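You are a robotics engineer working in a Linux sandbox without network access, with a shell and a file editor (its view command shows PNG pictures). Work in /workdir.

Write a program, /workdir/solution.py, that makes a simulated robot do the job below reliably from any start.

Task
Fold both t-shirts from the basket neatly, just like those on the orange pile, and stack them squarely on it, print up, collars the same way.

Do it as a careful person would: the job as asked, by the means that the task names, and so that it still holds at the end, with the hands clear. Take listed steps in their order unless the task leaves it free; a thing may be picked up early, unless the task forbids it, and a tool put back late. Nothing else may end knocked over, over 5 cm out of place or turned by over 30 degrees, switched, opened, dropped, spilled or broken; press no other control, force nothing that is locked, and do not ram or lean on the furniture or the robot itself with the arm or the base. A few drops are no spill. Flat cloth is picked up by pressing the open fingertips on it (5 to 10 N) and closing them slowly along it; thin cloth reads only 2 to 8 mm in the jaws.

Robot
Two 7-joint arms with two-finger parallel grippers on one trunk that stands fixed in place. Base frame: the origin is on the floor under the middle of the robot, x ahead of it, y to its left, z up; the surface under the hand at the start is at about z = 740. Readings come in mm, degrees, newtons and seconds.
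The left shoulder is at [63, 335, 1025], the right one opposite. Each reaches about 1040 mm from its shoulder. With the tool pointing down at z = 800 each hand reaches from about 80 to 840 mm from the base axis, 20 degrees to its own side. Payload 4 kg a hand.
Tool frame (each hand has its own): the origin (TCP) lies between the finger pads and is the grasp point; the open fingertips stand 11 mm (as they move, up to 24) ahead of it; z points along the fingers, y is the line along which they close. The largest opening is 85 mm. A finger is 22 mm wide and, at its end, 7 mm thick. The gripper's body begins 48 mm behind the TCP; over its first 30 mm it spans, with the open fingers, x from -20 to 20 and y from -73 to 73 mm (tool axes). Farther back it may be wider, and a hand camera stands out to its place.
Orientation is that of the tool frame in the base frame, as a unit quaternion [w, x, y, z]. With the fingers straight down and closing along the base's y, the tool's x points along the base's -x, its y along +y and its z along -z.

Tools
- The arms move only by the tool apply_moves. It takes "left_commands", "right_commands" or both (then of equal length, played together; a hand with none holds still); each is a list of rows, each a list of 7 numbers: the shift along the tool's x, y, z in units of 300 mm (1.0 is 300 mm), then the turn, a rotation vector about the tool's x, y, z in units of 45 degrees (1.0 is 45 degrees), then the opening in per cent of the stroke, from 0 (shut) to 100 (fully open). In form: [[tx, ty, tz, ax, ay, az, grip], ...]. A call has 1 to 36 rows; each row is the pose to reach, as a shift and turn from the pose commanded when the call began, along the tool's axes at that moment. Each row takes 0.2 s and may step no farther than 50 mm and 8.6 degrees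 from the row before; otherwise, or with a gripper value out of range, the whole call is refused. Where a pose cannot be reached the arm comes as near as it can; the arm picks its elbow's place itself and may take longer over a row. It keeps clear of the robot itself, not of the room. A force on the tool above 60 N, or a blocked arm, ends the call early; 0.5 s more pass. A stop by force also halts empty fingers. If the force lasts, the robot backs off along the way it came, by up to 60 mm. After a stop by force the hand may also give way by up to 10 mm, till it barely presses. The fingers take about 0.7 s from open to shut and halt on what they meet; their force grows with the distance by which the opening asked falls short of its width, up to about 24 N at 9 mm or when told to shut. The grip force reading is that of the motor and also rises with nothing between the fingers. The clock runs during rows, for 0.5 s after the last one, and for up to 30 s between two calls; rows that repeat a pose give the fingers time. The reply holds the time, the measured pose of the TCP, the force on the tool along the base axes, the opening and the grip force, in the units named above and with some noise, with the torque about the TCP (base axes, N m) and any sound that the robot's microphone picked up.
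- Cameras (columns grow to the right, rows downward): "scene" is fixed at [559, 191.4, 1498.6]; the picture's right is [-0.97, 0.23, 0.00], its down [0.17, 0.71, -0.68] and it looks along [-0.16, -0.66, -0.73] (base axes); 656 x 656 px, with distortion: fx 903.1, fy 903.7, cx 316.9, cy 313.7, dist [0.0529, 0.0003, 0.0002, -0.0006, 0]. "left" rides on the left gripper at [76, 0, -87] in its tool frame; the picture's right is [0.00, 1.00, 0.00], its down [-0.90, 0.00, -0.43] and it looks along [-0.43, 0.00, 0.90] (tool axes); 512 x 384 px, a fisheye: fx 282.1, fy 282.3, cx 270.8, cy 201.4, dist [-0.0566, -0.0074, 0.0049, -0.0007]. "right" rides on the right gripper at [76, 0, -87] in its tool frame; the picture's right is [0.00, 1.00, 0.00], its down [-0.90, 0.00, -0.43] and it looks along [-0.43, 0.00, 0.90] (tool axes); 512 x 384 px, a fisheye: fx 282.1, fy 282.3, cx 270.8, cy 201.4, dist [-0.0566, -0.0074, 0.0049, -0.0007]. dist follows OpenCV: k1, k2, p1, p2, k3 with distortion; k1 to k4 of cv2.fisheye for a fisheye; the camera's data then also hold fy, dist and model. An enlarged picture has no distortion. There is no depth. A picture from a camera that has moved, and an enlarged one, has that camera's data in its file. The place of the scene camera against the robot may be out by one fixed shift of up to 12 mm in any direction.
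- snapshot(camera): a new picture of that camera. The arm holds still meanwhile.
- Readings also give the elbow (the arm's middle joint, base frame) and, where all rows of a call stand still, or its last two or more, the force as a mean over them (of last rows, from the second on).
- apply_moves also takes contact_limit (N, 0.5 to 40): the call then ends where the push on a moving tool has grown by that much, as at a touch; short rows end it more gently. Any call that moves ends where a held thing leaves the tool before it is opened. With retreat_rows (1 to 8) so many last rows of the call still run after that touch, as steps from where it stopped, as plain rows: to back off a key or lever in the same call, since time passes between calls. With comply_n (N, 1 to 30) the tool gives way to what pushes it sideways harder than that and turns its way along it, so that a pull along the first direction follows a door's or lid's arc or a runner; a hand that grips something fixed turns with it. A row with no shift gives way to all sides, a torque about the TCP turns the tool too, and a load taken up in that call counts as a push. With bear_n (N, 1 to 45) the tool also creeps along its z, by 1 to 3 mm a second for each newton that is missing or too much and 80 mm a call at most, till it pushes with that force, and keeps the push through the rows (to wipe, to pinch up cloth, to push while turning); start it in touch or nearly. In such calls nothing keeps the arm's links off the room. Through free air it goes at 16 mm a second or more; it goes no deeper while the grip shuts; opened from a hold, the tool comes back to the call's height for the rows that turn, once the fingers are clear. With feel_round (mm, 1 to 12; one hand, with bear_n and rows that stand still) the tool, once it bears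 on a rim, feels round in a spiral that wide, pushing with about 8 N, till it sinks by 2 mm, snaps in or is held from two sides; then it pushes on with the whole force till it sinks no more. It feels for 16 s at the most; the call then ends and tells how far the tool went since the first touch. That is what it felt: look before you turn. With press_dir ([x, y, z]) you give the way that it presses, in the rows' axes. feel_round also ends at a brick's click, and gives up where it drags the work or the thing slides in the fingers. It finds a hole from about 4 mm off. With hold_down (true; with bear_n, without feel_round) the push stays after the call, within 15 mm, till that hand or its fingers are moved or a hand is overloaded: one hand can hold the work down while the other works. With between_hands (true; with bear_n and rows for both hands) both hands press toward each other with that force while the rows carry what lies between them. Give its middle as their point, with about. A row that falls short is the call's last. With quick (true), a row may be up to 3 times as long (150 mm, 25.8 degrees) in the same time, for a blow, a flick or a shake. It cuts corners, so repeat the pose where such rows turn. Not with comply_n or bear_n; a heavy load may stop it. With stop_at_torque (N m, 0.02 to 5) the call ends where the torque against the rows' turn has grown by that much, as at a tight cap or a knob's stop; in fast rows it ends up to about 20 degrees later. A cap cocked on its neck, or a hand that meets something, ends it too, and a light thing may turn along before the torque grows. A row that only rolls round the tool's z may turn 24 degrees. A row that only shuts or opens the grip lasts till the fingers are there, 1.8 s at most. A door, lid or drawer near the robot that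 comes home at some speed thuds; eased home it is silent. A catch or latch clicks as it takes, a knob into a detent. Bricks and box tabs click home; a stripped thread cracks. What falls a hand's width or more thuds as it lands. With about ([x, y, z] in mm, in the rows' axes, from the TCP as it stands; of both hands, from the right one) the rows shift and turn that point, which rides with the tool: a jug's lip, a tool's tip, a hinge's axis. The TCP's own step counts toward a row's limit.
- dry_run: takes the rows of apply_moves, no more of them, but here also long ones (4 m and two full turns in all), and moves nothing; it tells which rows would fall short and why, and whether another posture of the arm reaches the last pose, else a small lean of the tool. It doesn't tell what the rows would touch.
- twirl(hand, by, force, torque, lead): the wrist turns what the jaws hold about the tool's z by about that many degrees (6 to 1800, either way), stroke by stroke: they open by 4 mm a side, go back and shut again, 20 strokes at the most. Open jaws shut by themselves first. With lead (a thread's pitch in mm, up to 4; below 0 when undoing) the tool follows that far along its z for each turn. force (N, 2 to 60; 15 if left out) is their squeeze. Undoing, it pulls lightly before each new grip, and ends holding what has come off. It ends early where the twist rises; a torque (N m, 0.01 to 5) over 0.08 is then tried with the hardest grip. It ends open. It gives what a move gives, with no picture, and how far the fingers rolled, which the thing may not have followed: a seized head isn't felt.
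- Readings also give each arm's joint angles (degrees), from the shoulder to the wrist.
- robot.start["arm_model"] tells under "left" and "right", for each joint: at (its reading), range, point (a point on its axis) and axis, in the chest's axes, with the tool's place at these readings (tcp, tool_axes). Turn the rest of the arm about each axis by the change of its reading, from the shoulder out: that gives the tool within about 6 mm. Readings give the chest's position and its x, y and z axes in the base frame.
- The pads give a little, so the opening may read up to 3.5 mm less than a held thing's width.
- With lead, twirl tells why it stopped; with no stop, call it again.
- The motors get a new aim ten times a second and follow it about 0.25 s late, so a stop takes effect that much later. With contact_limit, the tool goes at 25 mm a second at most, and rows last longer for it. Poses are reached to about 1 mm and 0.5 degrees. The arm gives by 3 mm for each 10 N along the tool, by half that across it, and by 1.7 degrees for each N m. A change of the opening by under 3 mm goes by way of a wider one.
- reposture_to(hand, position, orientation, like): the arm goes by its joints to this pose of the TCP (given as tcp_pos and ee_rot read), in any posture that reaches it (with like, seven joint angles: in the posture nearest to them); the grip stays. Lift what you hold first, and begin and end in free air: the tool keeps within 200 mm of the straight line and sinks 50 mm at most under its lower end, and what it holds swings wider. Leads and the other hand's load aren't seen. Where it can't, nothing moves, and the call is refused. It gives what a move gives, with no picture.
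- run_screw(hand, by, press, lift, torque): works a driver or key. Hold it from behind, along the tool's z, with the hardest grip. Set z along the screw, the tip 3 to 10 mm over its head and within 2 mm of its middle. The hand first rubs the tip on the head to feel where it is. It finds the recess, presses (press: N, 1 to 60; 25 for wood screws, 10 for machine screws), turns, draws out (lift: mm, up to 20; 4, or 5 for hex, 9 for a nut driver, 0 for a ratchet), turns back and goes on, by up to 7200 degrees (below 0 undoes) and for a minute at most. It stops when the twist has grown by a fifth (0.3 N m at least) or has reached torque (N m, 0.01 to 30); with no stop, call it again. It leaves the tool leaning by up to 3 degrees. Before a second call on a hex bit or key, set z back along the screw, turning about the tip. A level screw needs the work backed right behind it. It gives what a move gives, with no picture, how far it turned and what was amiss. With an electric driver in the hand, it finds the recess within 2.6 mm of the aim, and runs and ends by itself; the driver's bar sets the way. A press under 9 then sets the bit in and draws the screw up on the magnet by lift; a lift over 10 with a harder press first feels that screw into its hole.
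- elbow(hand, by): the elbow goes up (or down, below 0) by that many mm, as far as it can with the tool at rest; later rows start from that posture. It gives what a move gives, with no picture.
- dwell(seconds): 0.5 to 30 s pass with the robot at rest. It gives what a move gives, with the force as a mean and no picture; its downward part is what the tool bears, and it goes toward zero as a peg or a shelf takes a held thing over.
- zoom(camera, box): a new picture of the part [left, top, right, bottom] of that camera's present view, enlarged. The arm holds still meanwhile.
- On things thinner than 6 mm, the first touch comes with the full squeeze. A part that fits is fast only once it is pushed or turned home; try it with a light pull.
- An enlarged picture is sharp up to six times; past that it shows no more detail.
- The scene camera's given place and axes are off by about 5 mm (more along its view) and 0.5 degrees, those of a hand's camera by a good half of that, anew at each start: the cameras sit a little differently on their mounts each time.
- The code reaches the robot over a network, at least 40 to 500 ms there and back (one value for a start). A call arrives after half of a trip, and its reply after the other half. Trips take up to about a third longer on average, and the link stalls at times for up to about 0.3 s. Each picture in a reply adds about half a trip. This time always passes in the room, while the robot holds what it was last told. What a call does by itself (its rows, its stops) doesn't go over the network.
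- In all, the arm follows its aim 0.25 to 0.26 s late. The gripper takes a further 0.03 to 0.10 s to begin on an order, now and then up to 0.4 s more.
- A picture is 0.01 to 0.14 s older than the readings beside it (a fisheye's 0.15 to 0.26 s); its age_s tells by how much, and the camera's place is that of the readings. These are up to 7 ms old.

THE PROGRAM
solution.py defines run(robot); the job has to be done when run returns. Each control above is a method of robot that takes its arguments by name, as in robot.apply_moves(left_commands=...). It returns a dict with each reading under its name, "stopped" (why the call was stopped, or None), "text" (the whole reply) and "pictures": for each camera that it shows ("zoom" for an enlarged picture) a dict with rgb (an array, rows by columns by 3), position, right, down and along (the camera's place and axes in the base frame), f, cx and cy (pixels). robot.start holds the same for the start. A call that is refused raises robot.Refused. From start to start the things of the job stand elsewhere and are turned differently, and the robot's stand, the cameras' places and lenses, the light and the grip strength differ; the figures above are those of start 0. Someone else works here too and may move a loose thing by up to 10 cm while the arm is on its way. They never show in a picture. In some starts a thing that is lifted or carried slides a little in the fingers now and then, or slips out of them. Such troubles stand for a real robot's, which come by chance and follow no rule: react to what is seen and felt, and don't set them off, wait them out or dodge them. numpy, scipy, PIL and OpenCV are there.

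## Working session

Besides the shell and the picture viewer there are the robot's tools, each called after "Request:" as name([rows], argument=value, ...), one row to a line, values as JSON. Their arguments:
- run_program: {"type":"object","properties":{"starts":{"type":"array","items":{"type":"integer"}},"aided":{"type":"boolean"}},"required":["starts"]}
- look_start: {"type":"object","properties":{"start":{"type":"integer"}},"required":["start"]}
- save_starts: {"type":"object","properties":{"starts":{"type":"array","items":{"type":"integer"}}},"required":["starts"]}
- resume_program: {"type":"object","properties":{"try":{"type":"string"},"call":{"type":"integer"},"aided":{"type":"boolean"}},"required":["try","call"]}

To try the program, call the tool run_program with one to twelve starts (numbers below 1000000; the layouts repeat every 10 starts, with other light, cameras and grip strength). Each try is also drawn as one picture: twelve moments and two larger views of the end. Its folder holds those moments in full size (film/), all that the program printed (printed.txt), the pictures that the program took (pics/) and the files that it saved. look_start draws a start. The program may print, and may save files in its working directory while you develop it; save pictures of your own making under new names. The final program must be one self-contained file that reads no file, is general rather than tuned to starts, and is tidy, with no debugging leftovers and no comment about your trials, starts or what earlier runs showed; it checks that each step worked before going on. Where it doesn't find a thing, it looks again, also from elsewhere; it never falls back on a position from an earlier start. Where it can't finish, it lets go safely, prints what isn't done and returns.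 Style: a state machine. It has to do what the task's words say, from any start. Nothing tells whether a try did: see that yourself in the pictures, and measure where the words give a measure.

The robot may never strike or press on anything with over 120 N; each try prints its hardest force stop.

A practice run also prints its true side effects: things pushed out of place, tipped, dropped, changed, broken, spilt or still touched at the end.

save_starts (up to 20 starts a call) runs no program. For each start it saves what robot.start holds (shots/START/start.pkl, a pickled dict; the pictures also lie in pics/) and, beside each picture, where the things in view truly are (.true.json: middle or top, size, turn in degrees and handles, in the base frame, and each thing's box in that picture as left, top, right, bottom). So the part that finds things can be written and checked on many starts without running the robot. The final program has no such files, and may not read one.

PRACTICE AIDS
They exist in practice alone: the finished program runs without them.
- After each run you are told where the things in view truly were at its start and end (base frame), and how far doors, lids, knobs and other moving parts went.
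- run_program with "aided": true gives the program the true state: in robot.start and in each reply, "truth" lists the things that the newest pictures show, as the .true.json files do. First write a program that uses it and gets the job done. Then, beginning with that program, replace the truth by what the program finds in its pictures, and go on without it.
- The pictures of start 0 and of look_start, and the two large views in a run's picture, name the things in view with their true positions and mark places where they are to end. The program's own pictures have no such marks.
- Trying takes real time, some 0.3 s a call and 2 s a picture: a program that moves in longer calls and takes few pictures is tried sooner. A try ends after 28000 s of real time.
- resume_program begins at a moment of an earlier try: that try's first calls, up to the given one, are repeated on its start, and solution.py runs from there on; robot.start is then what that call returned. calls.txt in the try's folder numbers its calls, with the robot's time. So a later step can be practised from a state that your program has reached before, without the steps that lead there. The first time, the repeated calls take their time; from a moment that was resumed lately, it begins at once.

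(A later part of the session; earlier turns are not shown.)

View /workdir/view/a.png

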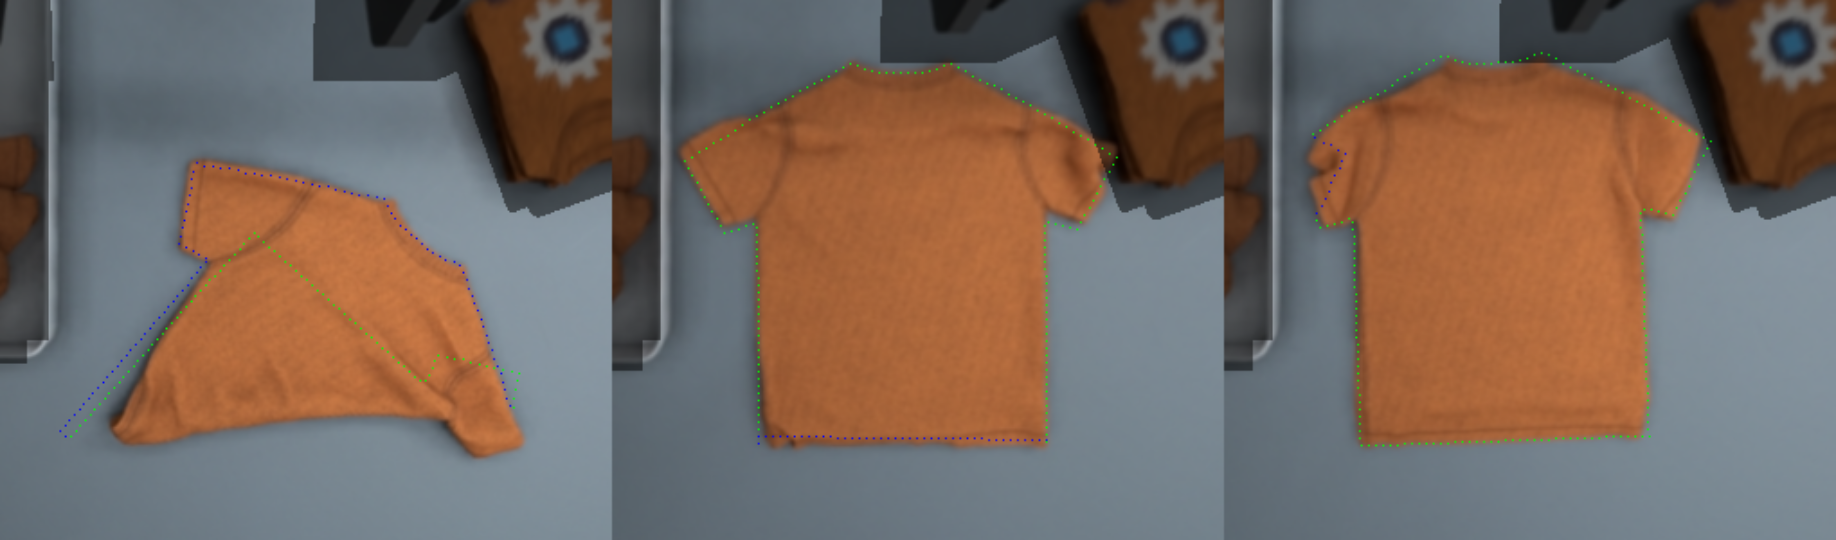

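```bash
cd /workdir && cat build.py && cat src/a_motion.py
```

```text
#!/usr/bin/env python3
"""build.py [--final] parts..."""
import sys,re
final='--final' in sys.argv
parts=[a for a in sys.argv[1:] if not a.startswith('--')]
t='\n'.join(open(p).read() for p in parts)
if final: t='\n'.join(l for l in t.split('\n') if not l.rstrip().endswith('#D'))
open('/workdir/solution.py','w').write(t); compile(t,'s','exec')
"""Folds the t-shirts from the basket and stacks them on the pile.

Lengths are in mm and angles in degrees, in the base frame. A hand's pose is the row
[x, y, z, yaw, lean_x, lean_y, opening]: the place of the shut fingertips, the heading of
the camera's side of the hand, and the way in which the fingers tilt from straight down.
"""
import itertools
import time  #D
from dataclasses import dataclass

import cv2
import numpy as np
from scipy import ndimage
from scipy.optimize import least_squares
from scipy.spatial.transform import Rotation

T0 = time.time()  #D
np.set_printoptions(precision=1, suppress=True, linewidth=200)  #D
def log(*a): print(*a, file=open("log.txt", "a"))  #D
HANDS = ("left", "right")
SIDE = {"left": 1, "right": -1}
OTHER = {"left": "right", "right": "left"}
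SHOULDER = {hand: np.array([60.0, 330.0 * SIDE[hand], 1025.0]) for hand in HANDS}
UPPER_ARM, FOREARM, HAND_LENGTH = 421.0, 314.4, 333.5
TIP = 24.0                      # from the TCP to the shut fingertips
TABLE = 740.0
HOVER = TABLE + 135             # above all that lies on the table
UP = np.array([0.0, 0.0, 1.0])

# Balls that cover a hand: along the tool's x, back from the fingertips, radius.
HAND_BALLS = np.array([[0, 15, 16], [0, 55, 30], [0, 100, 42], [0, 150, 46], [0, 210, 46],
                       [0, 270, 46], [0, 333, 52], [76, 111, 34], [-48, 165, 34]], float)
LINK_STEPS = np.linspace(0, 1, 6)[:-1]
BALL_RADII = np.r_[HAND_BALLS[:, 2], np.full(2 * len(LINK_STEPS), 50.0)]


class Setback(Exception):
    """A step did not work; the job lets go, looks again and goes on from what it sees."""


# ---------------------------------------------------------------- geometry

def unit(angle):
    return np.array([np.cos(np.radians(angle)), np.sin(np.radians(angle))])


def heading(vector):
    return float(np.degrees(np.arctan2(vector[1], vector[0])))


def wrap(angle, period=360.0):
    return (angle + period / 2) % period - period / 2


def length(vectors):
    return np.linalg.norm(vectors, axis=-1)


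def pose(xy, z, yaw, lean=(0, 0), opening=0):
    return np.array([xy[0], xy[1], z, yaw, lean[0], lean[1], opening], float)


@dataclass
class Frame:
    """A place on the table. Its coordinates run across (to the right) and along its heading."""
    origin: np.ndarray
    angle: float

    def axes(self):
        return np.array([unit(self.angle - 90), unit(self.angle)])

    def world(self, points):
        return self.origin + np.asarray(points, float) @ self.axes()

    def local(self, points):
        return (np.asarray(points, float) - self.origin) @ self.axes().T

    def way(self, across, along):
        return np.array([across, along], float) @ self.axes()


# ---------------------------------------------------------------- arm model

def tool_axes(poses):
    poses = np.atleast_2d(poses)
    zero = np.zeros(len(poses))
    lean = Rotation.from_rotvec(np.c_[poses[:, 5], -poses[:, 4], zero], degrees=True)
    yaw = Rotation.from_rotvec(np.c_[zero, zero, poses[:, 3]], degrees=True)
    return (lean * yaw).as_matrix() * [1, -1, -1]


def arm_shape(hand, poses):
    """Ball centres, shoulder-to-wrist distance and joint angles, with the elbow on top."""
    poses = np.atleast_2d(poses)
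    axes, shoulder = tool_axes(poses), SHOULDER[hand]
    wrist = poses[:, :3] - HAND_LENGTH * axes[:, :, 2]
    reach = length(wrist - shoulder)
    out = (wrist - shoulder) / reach[:, None]
    level = np.cross(UP, out)
    level /= length(level)[:, None]
    along = np.minimum((reach**2 + UPPER_ARM**2 - FOREARM**2) / (2 * reach), UPPER_ARM)
    upper = along[:, None] * out + np.sqrt(UPPER_ARM**2 - along**2)[:, None] * np.cross(out, level)
    fore = wrist - shoulder - upper
    balls = np.concatenate([
        poses[:, None, :3] + HAND_BALLS[:, :1] * axes[:, None, :, 0] - HAND_BALLS[:, 1:2] * axes[:, None, :, 2],
        shoulder + LINK_STEPS[:, None] * upper[:, None],
        shoulder + upper[:, None] + LINK_STEPS[:, None] * fore[:, None]], axis=1)

    ahead = np.cross(level, UP)
    fore /= length(fore)[:, None]
    seen = np.stack([np.cross(level, fore), level, fore], axis=1) @ (axes * [-1, -1, 1])
    sign = np.where(seen[:, 0, 2] < 0, -1, 1)
    lift = np.arctan2((upper * ahead).sum(1), upper[:, 2])
    bend = np.arctan2((fore * ahead).sum(1), fore[:, 2]) % (2 * np.pi) - lift
    joints = np.degrees(np.c_[
        -SIDE[hand] * np.arctan2(out[:, 1], out[:, 0]), lift, 0 * lift, bend,
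        SIDE[hand] * np.arctan2(sign * seen[:, 1, 2], sign * seen[:, 0, 2]),
        sign * np.arccos(np.clip(seen[:, 2, 2], -1, 1)),
        SIDE[hand] * np.arctan2(sign * seen[:, 2, 1], -sign * seen[:, 2, 0])])
    return balls, reach, joints


def strain(paths, wall):
    """By how much each pose of the paths comes too near a limit, the wall or the other arm."""
    excess, shapes = [], []
    for hand, path in paths.items():
        balls, reach, joints = arm_shape(hand, path)
        shapes.append(balls)
        excess += [(reach - 700) / 2, (295 - reach) / 2, np.abs(joints[:, 5]) - 106,
                   (wall + 30 - (balls[..., 1] - BALL_RADII).min(1)) / 3]
    if len(shapes) == 2:
        gaps = length(shapes[0][:, :, None] - shapes[1][:, None]) - BALL_RADII - BALL_RADII[:, None]
        excess.append((60 - gaps.min((1, 2))) / 5)
    return np.maximum(excess, 0).ravel()


def ease(paths, wall, first="free"):
    """Leans the hands as little as the arms need. Gives the paths and a cost.

    The first pose may be "free", "fixed", or "level": with both fingertips at one height.
    """
    def leaned(change):
        result = {hand: np.array(path) for hand, path in paths.items()}
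        for path, extra in zip(result.values(), change):
            path[:, 4:6] += extra
        return result

    def residuals(flat):
        change = flat.reshape(shape)
        trial = leaned(change)
        uneven = [path[0, 4:6] @ unit(path[0, 3] + 90) / 3 for path in trial.values() if first == "level"]
        return np.r_[flat / 40, np.diff(change, axis=1).ravel() / 15, uneven,
                     change[:, 0].ravel() * 5 * (first == "fixed"), strain(trial, wall)]

    shape = len(paths), max(map(len, paths.values())), 2
    found = least_squares(residuals, np.zeros(np.prod(shape)), x_scale=10, max_nfev=25, ftol=1e-3)
    return leaned(found.x.reshape(shape)), found.cost


def fit_paths(paths, wall):
    """Eases paths that begin with a pinch, with the best side for each camera. Gives them and their strain."""
    choices = []
    for flips in itertools.product((0, 180), repeat=len(paths)):
        turned = {hand: np.array(path) + [0, 0, 0, flip, 0, 0, 0] for (hand, path), flip in zip(paths.items(), flips)}
        eased, cost = ease(turned, wall, "level")
        for hand, path in eased.items():
            joints = arm_shape(hand, path)[2]
            roll = np.abs(np.unwrap(wrap(joints[:, 6] + joints[:, 4] * np.cos(np.radians(joints[:, 5]))), period=360)).max()
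            cost += roll / 200 + (max(0, roll - 135) / 8)**2
        choices.append((cost, eased))
    best = min(choices, key=lambda choice: choice[0])[1]
    return best, strain(best, wall).max()


# ---------------------------------------------------------------- moving

@dataclass
class Grip:
    """Where jaws close on the table. At an edge only the outer finger moves, coming from `out`."""
    spot: np.ndarray
    out: float
    width: float = 38.0
    at_edge: bool = True
    floor: float = TABLE + 2

    def start(self, lean=(0, 0)):
        return pose(self.spot, self.floor, self.out + 90, lean)

    def stance(self, shut, opening, z):
        """The pose, turned like `shut`, in which the lowest corner of the open fingers is at z."""
        axes = tool_axes(shut)[0]
        drawn_back = 56.8 - np.sqrt(57**2 - (opening / 2 - 5.1)**2)
        place = np.r_[self.spot + self.at_edge * unit(self.out) * opening / 2, z] + drawn_back * axes[:, 2]
        place[2] += abs(axes[2, 1]) * (opening / 2 + 7) + abs(axes[2, 0]) * 9
        return np.r_[place, shut[3:6], opening]


class Arms:
    """The two arms, with the pose that each was last told to take."""

    def __init__(self, robot):
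        self.robot = robot
        self.reply = robot.start
        self.wall = -640.0      # y of the wall on the right
        self.aim = {hand: self.measured(hand, 0.0, min(self.opening(hand), 85.0)) for hand in HANDS}

    def opening(self, hand):
        return self.reply[hand + "_opening"]

    def force(self, hand):
        return np.array(self.reply[hand + "_ft_force"], float)

    def holds(self, hand):
        return self.aim[hand][6] == 0 and self.opening(hand) > 0.75

    def measured(self, hand, near_yaw, opening):
        w, x, y, z = self.reply[hand + "_ee_rot"]
        axes = Rotation.from_quat([x, y, z, w]).as_matrix()
        fingers = axes[:, 2]
        lean = unit(heading(fingers)) * np.degrees(np.arctan2(length(fingers[:2]), -fingers[2]))
        yaw = heading(Rotation.from_rotvec([-lean[1], lean[0], 0], degrees=True).apply(axes[:, 0]))
        tip = np.array(self.reply[hand + "_tcp_pos"], float) + TIP * fingers
        return pose(tip, tip[2], near_yaw + wrap(yaw - near_yaw), lean, opening)

    def follow(self, paths, step=40.0, **options):
        """Moves the hands together through their lists of poses."""
        keys = {hand: np.vstack([self.aim[hand], path]) for hand, path in paths.items()}
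        counts = 1
        for key in keys.values():
            key[0, 3] = key[1, 3] + wrap(key[0, 3] - key[1, 3])
            change = np.diff(key, axis=0)
            counts = np.maximum(counts, np.ceil(np.maximum(length(change[:, :3]) / step, length(change[:, 3:6]) / 7)))
        marks = np.r_[0, np.cumsum(counts)]
        times = np.arange(1, marks[-1] + 1)
        rows = {hand: np.array([np.interp(times, marks, column) for column in key.T]).T for hand, key in keys.items()}
        for first in range(0, len(times), 36):
            self.play({hand: row[first:first + 36] for hand, row in rows.items()}, options)

    def play(self, paths, options):
        commands = {}
        for hand, path in paths.items():
            begin, axes = tool_axes(self.aim[hand])[0], tool_axes(path)
            shifts = (path[:, :3] - TIP * axes[:, :, 2] - self.aim[hand][:3] + TIP * begin[:, 2]) @ begin
            turns = Rotation.from_matrix(begin.T @ axes).as_rotvec(degrees=True)
            commands[hand + "_commands"] = np.c_[shifts / 300, turns / 45, np.clip(path[:, 6] / 0.85, 0, 100)].tolist()
        t, t0 = time.time(), self.reply["time_s"]  #D
        self.reply = self.robot.apply_moves(**commands, **options)
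        cut_short = self.reply["stopped"] or "short by" in self.reply["text"]
        note = ""  #D
        for hand, path in paths.items():
            goal, force = path[-1], self.force(hand)
            reached = self.measured(hand, goal[3], goal[6])
            note += f" | {hand[0]} {reached[:6]} err {reached[:3] - goal[:3]} o {self.opening(hand)} F {force}"  #D
            pressing = length(force) > 3
            if pressing:
                fingers = tool_axes(reached)[0, :, 2]
                reached[:3] -= 0.15 * (force + fingers * (force @ fingers))
            last_step = goal - (path[-2] if len(path) > 1 else self.aim[hand])
            settled = length(last_step[:3]) < 15 and length(wrap(last_step[3:6])) < 2 and not pressing
            self.aim[hand] = goal + (1.0 if cut_short else 0.6 * settled) * (reached - goal)
        log(f"  {self.reply['time_s']:.1f}: {len(path)} rows {self.reply['time_s'] - t0:.1f}s/{time.time() - t:.0f}", self.reply["stopped"] or "", note, *[l for l in self.reply["text"].split("\n") if not l.startswith(("left_", "right_", "chest", "time_s")) and "allow a turn" not in l])  #D
        if cut_short and "contact_limit" not in options:
            if max(length(self.aim[hand][:3] - path[-1, :3]) for hand, path in paths.items()) > 8:
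                raise Setback("a move fell short")

    def travel(self, goals):
        """Takes empty hands through free air, each with its elbow on top."""
        for hand in list(goals) * 2:
            goal = goals[hand]
            if length(goal[:3] - self.aim[hand][:3]) + length(wrap(goal[3:6] - self.aim[hand][3:6])) < 4:
                continue
            axes = tool_axes(goal)[0]
            x, y, z, w = Rotation.from_matrix(axes).as_quat().tolist()
            t, t0 = time.time(), self.reply["time_s"]  #D
            try:
                self.reply = self.robot.reposture_to(hand=hand, position=(goal[:3] - TIP * axes[:, 2]).tolist(),
                                                     orientation=[w, x, y, z], like=arm_shape(hand, goal)[2][0].tolist())
            except self.robot.Refused as refusal:  #D
                log("  refused", hand, goal, refusal)  #D
                continue  #D
            except self.robot.Refused:
                continue
            reached = self.measured(hand, goal[3], self.aim[hand][6])
            log(f"  {self.reply['time_s']:.1f}: travel {self.reply['time_s'] - t0:.1f}s/{time.time() - t:.0f}", hand, goal, arm_shape(hand, goal)[2][0].round(), self.reply[hand + "_joint angles"], self.reply["stopped"] or "")  #D
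            self.aim[hand] = reached if self.reply["stopped"] else np.r_[goal[:6], reached[6]]
            if self.reply["stopped"]:
                raise Setback("an arm was stopped on its way")
        if any(length(goal[:3] - self.aim[hand][:3]) > 4 for hand, goal in goals.items()):
            raise Setback("an arm cannot get there")

    def pinch(self, grips, paths, push=6.0):
        """Presses the open fingertips down, closes them slowly and checks that each has cloth."""
        def stances(share, heights):
            return {hand: [grip.stance(paths[hand][0], part * grip.width, floor[hand] + z) for part, z in zip(share, heights)]
                    for hand, grip in grips.items()}

        floor = {hand: grip.floor for hand, grip in grips.items()}
        self.travel({hand: path[0] for hand, path in stances([1], [HOVER - TABLE]).items()})
        self.follow(stances([1] * 5, [125, 100, 65, 30, 23]))
        self.follow(stances([1] * 4, [8, 4, 0, 0]))
        for hand in grips:
            floor[hand] += 0.3 * (self.force(hand)[2] - push)
        self.follow(stances([*np.linspace(1, 0, 7), 0, 0], [0] * 7 + [3, 10]))
        self.check_hold(grips)

    def check_hold(self, hands):
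        if not all(self.holds(hand) for hand in hands):
            raise Setback("a hand has no cloth")

    def release(self, ways, width=50.0):
        """Opens the finger on the side `way` of each hand, so that the pinched cloth falls flat."""
        paths = {}
        for hand, way in ways.items():
            here, axes = self.aim[hand], tool_axes(self.aim[hand])[0]
            aside = axes[:, 1] * np.sign(axes[:2, 1] @ way)
            steps = [(0, 0, 0), (0.2, 0, 0), (0.55, 0, 0), (1, 0, 0), (1, 4, 0), (1, 14, 4), (1, 20, 25), (1, 20, 60), (1, 20, 95)]
            paths[hand] = [here + np.r_[aside * part * width / 2 - back * axes[:, 2] + rise * UP, 0, 0, 0, part * width]
                           for part, back, rise in steps]
        self.follow({hand: path[1:] for hand, path in ease(paths, self.wall, "fixed")[0].items()})
```

```bash
cd /workdir && cat src/b_vision.py
```

```text
# ---------------------------------------------------------------- seeing

CELL = 2.0                      # side of a cell of the maps of the table
MAP_CORNER = np.array([100.0, -700.0])
MAP = MAP_CORNER + CELL * np.indices((560, 700)).transpose(1, 2, 0)


def disc(radius):
    size = 2 * round(radius / CELL) + 1
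    return cv2.getStructuringElement(cv2.MORPH_ELLIPSE, (size, size))


def box_distance(points, size):
    """Signed distance from a rectangle about the origin."""
    over = np.abs(points) - np.asarray(size) / 2
    return length(np.maximum(over, 0)) + np.minimum(over.max(-1), 0)


def project(picture, points):
    """Pixels of points in a hand camera's picture, and which of them it shows past the fingers."""
    rays = np.asarray(points, float) - picture["position"]
    depth = np.maximum(rays @ picture["along"], 1e-3)
    x, y = rays @ picture["right"] / depth, rays @ picture["down"] / depth
    radius = np.hypot(x, y) + 1e-9
    scale = 1.0
    if picture.get("model") == "fisheye":
        angle = np.arctan(radius)
        scale = angle * np.polyval([*picture["dist"][::-1], 1], angle**2) / radius
    pixels = np.stack([picture["cx"] + picture["f"] * x * scale,
                       picture["cy"] + picture.get("fy", picture["f"]) * y * scale], -1)
    fingers = (y > 0.58) | (y > 0.11) & (np.abs(x) > 0.25) & (np.abs(x) < 0.25 + 2.2 * y)
    inside = ((pixels > 1) & (pixels < np.array(picture["rgb"].shape[1::-1]) - 2)).all(-1)
    return pixels, inside & ~fingers & (radius < 1.7)


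class Region:
    """A patch of a map. Calling it gives the signed distance of points from its outline."""

    def __init__(self, mask, corner=MAP_CORNER):
        self.mask, self.corner = mask.astype(bool), corner
        inside = cv2.distanceTransform(self.mask.astype(np.uint8), cv2.DIST_L2, cv2.DIST_MASK_PRECISE)
        outside = cv2.distanceTransform((~self.mask).astype(np.uint8), cv2.DIST_L2, cv2.DIST_MASK_PRECISE)
        self.field = CELL * np.where(self.mask, 0.5 - inside, outside - 0.5)
        self.points = corner + CELL * np.argwhere(self.mask)
        self.area, self.centre = len(self.points) * CELL**2, self.points.mean(0)
        contours = cv2.findContours(self.mask.astype(np.uint8), cv2.RETR_EXTERNAL, cv2.CHAIN_APPROX_NONE)[0]
        self.outline = corner + CELL * max(contours, key=len)[:, 0, ::-1]

    @classmethod
    def mirrored(cls, right_half):
        """The shape that has this polygon as its right half."""
        corner, mask = np.array([-600.0, -400.0]), np.zeros((601, 600), np.uint8)
        polygon = np.vstack([right_half, np.array(right_half)[::-1] * [-1, 1]])
        cv2.fillPoly(mask, [np.round((polygon - corner)[:, ::-1] / CELL).astype(np.int32)], 1)
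        return cls(mask, corner)

    def __call__(self, points):
        cells = (np.asarray(points, float) - self.corner) / CELL
        return ndimage.map_coordinates(self.field, cells.reshape(-1, 2).T, order=1, mode="nearest").reshape(cells.shape[:-1])

    def edge_near(self, point, way, limit=20.0):
        """Where the outline crosses the line through the point, if that is within the limit."""
        steps = np.arange(-limit, limit + 1)
        outside = self(point + steps[:, None] * way) > 0
        return point + steps[outside.argmax()] * way if outside.any() else point


class View:
    """A picture as a map of the level z, with its cloth told from the rest by colour."""

    def __init__(self, picture, z):
        pixels, self.seen = project(picture, np.dstack([MAP, np.full(MAP.shape[:2], z)]))
        smooth = cv2.GaussianBlur(np.asarray(picture["rgb"], np.float32), (0, 0), 0.7) + 1
        rgb = cv2.remap(smooth, pixels.astype(np.float32), None, cv2.INTER_LINEAR, borderMode=cv2.BORDER_REPLICATE)
        self.rgb = rgb  #D
        plain = self.seen & (rgb[..., 0] < 1.2 * rgb[..., 1]) & (rgb.min(-1) > 50)
        red, green, blue = np.moveaxis(rgb / np.median(rgb[plain], axis=0), -1, 0)
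        self.light = (red + green + blue) / 3
        self.warmth = (red - blue) / (red + blue)
        reddish = self.seen & ((red - green) / (red + green) > 0.15) & (self.light > 0.12)
        self.cloth = cv2.morphologyEx(reddish.astype(np.uint8), cv2.MORPH_OPEN, disc(4))
        self.filled = ndimage.binary_fill_holes(cv2.morphologyEx(self.cloth, cv2.MORPH_CLOSE, disc(6)))
        self.logo = cv2.morphologyEx((self.filled & (self.cloth == 0)).astype(np.uint8), cv2.MORPH_OPEN, disc(8))

    def cloths(self, allowed=True):
        """The patches of orange cloth, largest first."""
        return [region for region in patches(self.filled & allowed, 6000) if np.median(self.warmth[region.mask]) > 0.3]

    def logos(self):
        """The middles of the whole logos in view."""
        return [region.centre for region in patches(self.logo, 3500) if region.area < 11000]


def patches(mask, least_area):
    _, labels, stats, _ = cv2.connectedComponentsWithStats(mask.astype(np.uint8))
    areas = stats[:, cv2.CC_STAT_AREA] * CELL**2
    return [Region(labels == label) for label in np.argsort(-areas) if label and areas[label] > least_area]


def fit_box(outline, near_angle):
    """The frame and size of the rectangle that fits an outline, headed nearest to near_angle."""
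    centre, _, angle = cv2.minAreaRect(outline.astype(np.float32))
    first = Frame(np.array(centre), near_angle + wrap(angle - near_angle, 90))
    found = least_squares(lambda v: box_distance(Frame(v[:2], v[2]).local(outline), v[3:]),
                          [*first.origin, first.angle, *np.ptp(first.local(outline), axis=0) - 6], loss="cauchy", f_scale=4).x
    return Frame(found[:2], found[2]), found[3:]


def find_folded(view, region):
    """Frame, size and logo of a folded shirt that lies print up: the logo is nearer to the fold."""
    for logo in view.logos():
        if region(logo) < 0 and 26000 < region.area < 64000 and length(region.centre - logo) > 12:
            return (*fit_box(region.outline, heading(region.centre - logo)), logo)
    return None


# ---------------------------------------------------------------- the shirt

# The flat shirt, across and along from the middle of its hem.
HEM_CORNER, SLEEVE_TIP = np.array([160.0, 0.0]), np.array([240.0, 324.0])
SHIRT_LENGTH = 430.0
SHIRT = Region.mirrored([HEM_CORNER, (160, 254), (197, 244), SLEEVE_TIP, (140, 384), (55, SHIRT_LENGTH), (25, 420)])
SLEEVE_TOP, SLEEVE_NORMAL = np.array([180.0, 360.0]), np.array([0.51, 0.86])
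LOGO = np.array([0.0, 288.0]) + np.array([radius * unit(angle) for radius in (18, 38) for angle in range(0, 360, 30)])
TOP_EDGE = SHIRT.outline[SHIRT.outline[:, 1] > 345][::3]


@dataclass
class Lie:
    """How a shirt lies: in a frame, with the part beyond one straight crease turned over."""
    frame: Frame
    crease: float = 0.0
    offset: float = 999.0

    def beyond(self, points):
        return points @ unit(self.crease) - self.offset

    def mirror(self, points):
        return points - 2 * self.beyond(points)[..., None] * unit(self.crease)

    def place(self, points):
        """Where points of the flat shirt are on the table."""
        return self.frame.world(np.where(self.beyond(points)[..., None] > 0, self.mirror(points), points))

    def distance(self, points):
        local = self.frame.local(points)
        return np.maximum(self.beyond(local), np.minimum(SHIRT(local), SHIRT(self.mirror(local))))

    def single(self, points):
        """Which points of the flat shirt have no other part of it over or under them."""
        return SHIRT(self.mirror(points)) > 8


class Sighting:
    """The shirt on the table as one look shows it; `unknown` maps where it cannot be made out."""

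    def __init__(self, view, region, unknown):
        self.view, self.region = view, region
        self.unknown = Region(unknown)
        self.outline = region.outline[self.unknown(region.outline) > 5]

    def misfit(self, lie):
        """How far the outline seen is from that of the lie, and the lie's edges from the cloth."""
        edge = lie.place(SHIRT.outline[::8])
        return np.r_[lie.distance(self.outline[::4]), np.maximum(np.minimum(self.region(edge), self.unknown(edge)), 0)]

    def refine(self, lie, creased=True):
        def varied(values):
            return Lie(Frame(values[:2], values[2]), *(values[3:] if creased else (lie.crease, lie.offset)))

        values = np.array([*lie.frame.origin, lie.frame.angle, lie.crease, lie.offset])[:5 if creased else 3]
        for scale in (15, 4):
            values = least_squares(lambda v: self.misfit(varied(v)), values, loss="cauchy", f_scale=scale,
                                   diff_step=1e-4, max_nfev=20, ftol=1e-3).x
        return varied(values)

    def best_lie(self):
        """Tries all creases and turns roughly, then refines the most promising ones."""
        angles = np.arange(0, 360, 10)
        turned = np.array([Frame(self.region.centre, angle).local(self.outline[::12]) for angle in angles])
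        body, rough = SHIRT.points[::37], []
        for crease, depth in itertools.product(range(-90, 91, 15), range(0, 281, 35)):
            for way in {crease, 180 - crease}:
                lie = Lie(Frame(np.zeros(2), 90), way, SHIRT.centre @ unit(way) + depth)
                weights = np.where(SHIRT(lie.mirror(body)) > 0, 1.0, 0.5)
                centre = np.average(lie.place(body), axis=0, weights=weights)
                costs = np.minimum(np.abs(lie.distance(turned + centre)), 40).mean(1)
                angle = angles[costs.argmin()]
                lie.frame = Frame(Frame(self.region.centre, angle).world(-centre), angle)
                rough.append((costs.min(), lie))
        picked = []
        for _, lie in sorted(rough, key=lambda entry: entry[0]):
            if sum(abs(wrap(lie.frame.angle - other.frame.angle)) < 15 for other in picked) < 3:
                picked.append(lie)
        return min((self.refine(lie) for lie in picked[:18]), key=lambda lie: np.log1p((self.misfit(lie) / 5)**2).sum())

    def agreement(self, lie, tolerance=7):
        """The share of the outline that the lie explains."""
        return np.mean(np.abs(lie.distance(self.outline)) < tolerance)

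    def shows_shoulders(self, lie):
        edge = lie.place(TOP_EDGE)
        matched = (np.abs(self.region(edge)) < 8) | (self.unknown(edge) < 4)
        holds = (SLEEVE_TOP - 15 * SLEEVE_NORMAL) * [[1, 1], [-1, 1]]
        return matched.mean() > 0.72 and self.agreement(lie) > 0.58 and lie.single(holds).all()

    def print_up(self, lie):
        """Whether the part of the shirt that is not turned over lies print up."""
        turned_over = lie.beyond(LOGO).mean() > 0
        cells = np.round((lie.place(LOGO) - MAP_CORNER) / CELL).astype(int)
        shows = ndimage.map_coordinates(self.view.logo, cells.T, order=0).sum() >= 2
        return shows != turned_over

    def ends(self, points):
        """The two of the points that are farthest apart."""
        hull = cv2.convexHull(points.astype(np.float32))[:, 0].astype(float)
        gaps = length(hull[:, None] - hull)
        return hull[list(np.unravel_index(gaps.argmax(), gaps.shape))]


def tip_of(region, tip, depth=24):
    """A spot just inside a tip of the cloth, and the heading in which that tip points."""
    way = heading(tip - region.points[length(region.points - tip) < 55].mean(0))
    return tip - depth * unit(way), way


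# ---------------------------------------------------------------- the room

BASKET_SIZE, RIM = np.array([280.0, 500.0]), TABLE + 50
FOLDED_SIZE, FOLDED_HEIGHT = np.array([180.0, 212.0]), 21.0


class Room:
    """Where the table's near edge, the basket and the pile were last seen."""

    def __init__(self):
        self.edge = self.basket = self.pile = self.logo = None
        self.pile_top = TABLE + 2 * FOLDED_HEIGHT

    def see_basket(self, picture):
        """Finds the rim as a rectangle of thin bright lines: round the cloth, or near its last place."""
        view = View(picture, RIM)
        bare = cv2.erode((view.seen & ~view.filled).astype(np.uint8), disc(8))
        width, long = np.round((BASKET_SIZE - 6) / CELL / 2).astype(int)
        if self.basket is None:
            cover = ndimage.uniform_filter(view.filled.astype(float), (2 * long, 2 * width))
            likely = cover > 0.7 * cover.max()
        else:
            likely = length(MAP - self.basket.origin) < 130
        layers, found = np.dstack([np.log(view.light), bare, likely]).astype(np.float32), []
        for angle in range(-16, 17, 2):
            turn = cv2.getRotationMatrix2D((150, 220), -angle, 1)
            light, usable, allowed = cv2.split(cv2.warpAffine(layers, turn, bare.shape[::-1]))
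            score = 0
            for axis, half, run in ((1, width, long), (0, long, width)):
                ridge = -ndimage.gaussian_filter(light, 1.6, order=(2 - 2 * axis, 2 * axis), truncate=6)
                lines = ndimage.uniform_filter1d(usable * np.clip(ridge / 0.012, 0, 1), 2 * run - 16, 1 - axis)
                lines = ndimage.gaussian_filter1d(lines, 1.2, axis)
                score = score + allowed * (np.roll(lines, half, axis) + np.roll(lines, -half, axis))
            row, column = np.unravel_index(score.argmax(), score.shape)
            cell = cv2.invertAffineTransform(turn) @ [column, row, 1]
            found.append((score.max(), Frame(MAP_CORNER + CELL * cell[::-1], angle)))
        score, frame = max(found, key=lambda entry: entry[0])
        log("  basket", round(score, 2), frame)  #D
        if score > 1.1:
            self.basket = frame

    def see_edge(self, picture):
        """Finds the wooden border before the mat, beside the basket."""
        view = View(picture, TABLE)
        strip = np.abs(MAP[0, :, 1] - self.lane()) < 70
        warmth = np.median(np.where(view.seen & ~view.filled, view.warmth, 0)[:, strip], axis=1)
        x = MAP[:, 0, 0]
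        nearest = min(self.basket.origin[0] - BASKET_SIZE[1] / 2, self.pile.origin[0] - FOLDED_SIZE[1] / 2)
        border = x[(warmth - np.roll(warmth, -8) > 0.04) & (x < nearest + 60) & (x > nearest - 130)]
        self.edge = border.max() if len(border) else nearest

    def see_pile(self, picture):
        """Finds the pile unless other cloth touches it; tells whether it did."""
        view = View(picture, self.pile_top)
        found = [find_folded(view, region) for region in view.cloths(self.from_basket(MAP) > 0)]
        found = [entry for entry in found if entry and np.all(np.abs(entry[1] - FOLDED_SIZE - 10) < 45)]
        if self.pile is not None:
            found = sorted((entry for entry in found if length(entry[0].origin - self.pile.origin) < 160),
                           key=lambda entry: length(entry[0].origin - self.pile.origin))
        log("  pile", found)  #D
        if found:
            self.pile, _, self.logo = found[0]
        return bool(found)

    def from_basket(self, points):
        return box_distance(self.basket.local(points), BASKET_SIZE)

    def from_pile(self, points):
        return box_distance(self.pile.local(points), FOLDED_SIZE + 12)

    def clearance(self, points):
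        """How far points are from the basket, the pile and the ends of the free table."""
        x, y = points[..., 0], points[..., 1]
        return np.minimum.reduce([self.from_basket(points), self.from_pile(points), x - self.edge,
                                  self.edge + 720 - x, 560 - y, y - self.wall() - 120])

    def wall(self):
        return self.basket.origin[1] - BASKET_SIZE[0] / 2 - 20

    def lane(self):
        """The y of the middle of the free lane between the basket and the pile."""
        return (self.basket.origin[1] + BASKET_SIZE[0] / 2 + self.pile.origin[1] - FOLDED_SIZE[0] / 2) / 2

    def hidden(self, picture, view):
        """Maps where the shirt on the table cannot be told from the pile or what is in the basket."""
        camera = np.asarray(picture["position"], float)
        result = ~view.seen
        for level, distance, margin in ((TABLE, self.from_pile, 6), (self.pile_top, self.from_pile, 10),
                                        (TABLE, self.from_basket, -8), (RIM + 30, self.from_basket, -8)):
            result |= distance(camera[:2] + (MAP - camera[:2]) * (camera[2] - level) / (camera[2] - TABLE)) < margin
        return result

    def places(self, needs, handles, angles):
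        """For each heading the best frame on the free table, with its cost; best first.

        needs: rows of across, along, wanted clearance and the shortfall that is just tolerable.
        handles: the hand and the point for each pinch that is to follow.
        """
        origins = MAP[::5, ::5].reshape(-1, 2)
        origins = origins[self.clearance(origins) > 0]
        needs, found = np.array(needs, float), []
        for angle in angles:
            axes = Frame(0, angle).axes()
            shortfall = np.maximum(needs[:, 2] - self.clearance(origins[:, None] + needs[:, :2] @ axes), 0)
            cost = ((shortfall / needs[:, 3])**2).sum(1)
            for hand, point in handles:
                reach = length(origins + np.array(point) @ axes - SHOULDER[hand][:2])
                cost += (np.maximum(reach - 700, 0) / 145)**6 + (np.maximum(340 - reach, 0) / 25)**2 + reach / 2000
            found.append((cost.min(), Frame(origins[cost.argmin()], angle)))
        return sorted(found, key=lambda entry: entry[0])

def sketch(name, si, lie=None, marks=(), text=""):  #D
    im = (si.view.rgb * np.where(si.unknown.mask, .5, 1)[..., None])[..., ::-1].clip(0, 255).astype("u1").copy()  #D
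    px = lambda p: tuple(int(round(v)) for v in ((np.asarray(p) - MAP_CORNER) / CELL)[::-1])  #D
    for p in ([] if lie is None else SHIRT.outline[::4]): cv2.circle(im, px(lie.place(p)), 0, (255, 0, 0) if lie.beyond(p) > 0 else (0, 255, 0), -1)  #D
    for p in marks: cv2.circle(im, px(p), 3, (0, 0, 255), 1)  #D
    im = im[30:460, 70:570].copy(); cv2.putText(im, text, (4, 424), 0, .5, (0, 255, 255))  #D
    if name: cv2.imwrite(name, im)  #D
    return im  #D
```

```bash
cd /workdir && cat dev/f0.py dev/f1.py dev/f3.py dev/f4.py; ls; ls dev; ls tries 2>/dev/null | head -50
```

```text
def arc(first, last, height, count=8):
    """Poses on a half ellipse from one pose to another, as a flap's edge goes round its fold."""
    turn = np.linspace(0, np.pi, count + 1)[1:, None]
    path = first + (last - first) * turn / np.pi
    path[:, :2] = first[:2] + (last[:2] - first[:2]) * (1 - np.cos(turn)) / 2
    path[:, 2] += height * np.sin(turn[:, 0])
    return list(path)

def stroke(last, way, far, opening=20):
    """Opens the jaws and draws them off along the cloth, which lays the pinched part flat."""
    return [last + [*(way * d), rise, 0, 0, 0, opening] for d, rise in ((2, 0), (7, 0), (far * .6, 0), (far, 3), (far, 80))]

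def close_look(A, h, x, y, hd=0, z=1010):
    o = OTHER[h]
    A.travel({o: pose((380, 300 * SIDE[o]), 1000, 0)})
    p, _ = ease({h: [pose((x, y), z, hd, 12 * unit(hd), 85)]}, -640)
    p[h][0, 3] = hd
    A.travel({h: p[h][0]}); A.follow(p)
    r = A.robot.zoom(camera=h, box=[130, 0, 410, 280])
    t = max([t for t in r["truth"] if t["name"] == "orange t-shirt"], key=lambda t: t["centre"][1])
    print("TRUTH", t["own_corners"], t["neck"], t["lies_open"], t["top_z"], t["corners"], "real", round(time.time() - T0))

def run(robot):
    A = Arms(robot)
    S = Frame(np.array([818., -74]), 180)
    D = Frame(np.array([680., -74]), 180)
    grips, paths = {}, {}
    for h in HANDS:
        s = SIDE[h]
        g = grips[h] = Grip(S.world([s * 62, 390]), S.angle, 44)
        def at(F, along, z, fwd=0):
            return pose(F.world([s * 63, along]), z, F.angle + 90, F.way(-s * 15, fwd))
        paths[h] = [g.start(S.way(-s * 15, 0)), at(S, 400, 765), at(D, 388, 770)] + arc(at(D, 388, 770), at(D, 36, 764, 30), 110)
    paths, st = fit_paths(paths, -640); print(st, paths)
    A.pinch(grips, paths)
    robot.snapshot(camera="left")
    A.follow({h: p[1:] for h, p in paths.items()})
    robot.snapshot(camera="left")
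    A.release({h: -unit(D.angle) for h in HANDS})
    close_look(A, "left", 520, -74, 0)

    B = Frame(np.array([680. - 205, -74]), 0)     # origin at the fold edge
    P = Frame(np.array([407., 216]) - 103 * unit(20), 20); top = 782
    L = 165
    grips, paths = {}, {}
    for h in HANDS:
        s = -SIDE[h]
        g = grips[h] = Grip(B.world([s * 58, L]), B.angle, 56)
        def at(F, along, z, fwd=0):
            return pose(F.world([s * 60, along]), z, F.angle + 90, F.way(-s * 15, fwd))
        paths[h] = [g.start(B.way(-s * 15, 0)), at(B, L - 20, 820), at(B, L - 90, 900), at(B, 20, top + L + 50),
                at(P, 0, top + L + 50), at(P, 0, top + L + 10), at(P, 20, top + L - 15), at(P, .62 * L, top + .62 * L, -10), at(P, L - 15, top + 50, -20), at(P, L, top + 20, -30)]
    paths, st = fit_paths(paths, -640); print(st, paths)
    A.pinch(grips, paths)
    robot.snapshot(camera="left")
    A.follow({h: p[1:4] for h, p in paths.items()})
    r = robot.snapshot(camera="scene"); print([t for t in r["truth"] if t["name"] == "orange t-shirt"])
    A.follow({h: p[4:6] for h, p in paths.items()})
    A.follow({h: p[6:] for h, p in paths.items()}, step=30)
    robot.snapshot(camera="left")
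    A.release({h: unit(P.angle) for h in HANDS}, 60)
    close_look(A, "left", 350, 195, 20)
    robot.snapshot(camera="scene")
def run(robot):
    A = Arms(robot)
    S = Frame(np.array([814., -81]), 180)
    A.travel({h: pose((400, 280 * SIDE[h]), 1000, 0) for h in HANDS})
    for near in ("right", "left"):
        far, s = OTHER[near], SIDE[near]
        n = S.way(s * .51, .86)
        a = np.array([s * 172, 331]); b = np.array([s * 130, 36])
        grips = {near: Grip(S.world(a), heading(n), 36), far: Grip(S.world(b), heading(S.way(s, .25)), 38)}
        p = grips[near].start(); q = grips[far].start()
        paths = {near: [p] + arc(p + [0, 0, 10, 0, 0, 0, 0], pose(S.world([s * 188 - a[0], a[1]]), 760, p[3] - s * 118, 35 * S.way(s * .51, -.86)), 65),
                 far: [q] + arc(q + [0, 0, 14, 0, 0, 0, 0], pose(S.world([s * 184 - b[0], b[1]]), 760, q[3] - s * 28, S.way(s * 25, 0)), 28)}
        paths, st = fit_paths(paths, -640); print(st, paths)
        A.pinch(grips, paths)
        robot.snapshot(camera=near); robot.snapshot(camera=far)
        A.follow({h: p[1:] for h, p in paths.items()})
        robot.snapshot(camera=near); robot.snapshot(camera=far)
        A.release({near: S.way(-s * .51, .86), far: S.way(-s, 0)}, 40)
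        close_look(A, far, 520, -81, 0, 1060)
def run(robot):
    A = Arms(robot)
    print(time.ctime())
    p = A.aim["right"].copy(); q = A.aim["left"].copy()
    p[:3] = [max(p[0], 380), -300, 1080]; q[:3] = [420, 250, 1080]
    A.follow(dict(right=[p], left=[q]))
    A.travel(dict(left=pose((460, 270), 1180, 0, (18, 0), 85), right=pose((480, -330), 1180, 0, (18, 0), 85)))
    for h in HANDS:
        robot.snapshot(camera=h)
        r = robot.zoom(camera=h, box=[90, 0, 450, 290])
    import json; json.dump(r["truth"], open("truth.json", "w"))
    A.travel(dict(right=pose((520, -70), 1200, 0, (20, 0), 85)))
    robot.snapshot(camera="right")
    r = robot.zoom(camera="right", box=[90, 0, 450, 290])
    robot.zoom(camera="right", box=[120, 0, 420, 290])
    json.dump(r["truth"], open("truth.json", "w"))
    print(time.ctime())
build.py
dev
pics
runs
shots
solution.py
src
start0
view
base.py
cam.py
clr.py
e1.py
e2.py
e3.py
e4.py
e5.py
e6.py
e7.py
e8.py
f0.py
f1.py
f2.py
f3.py
f4.py
kin.py
lay.py
lib.py
mont.py
ov.py
t1.py
```

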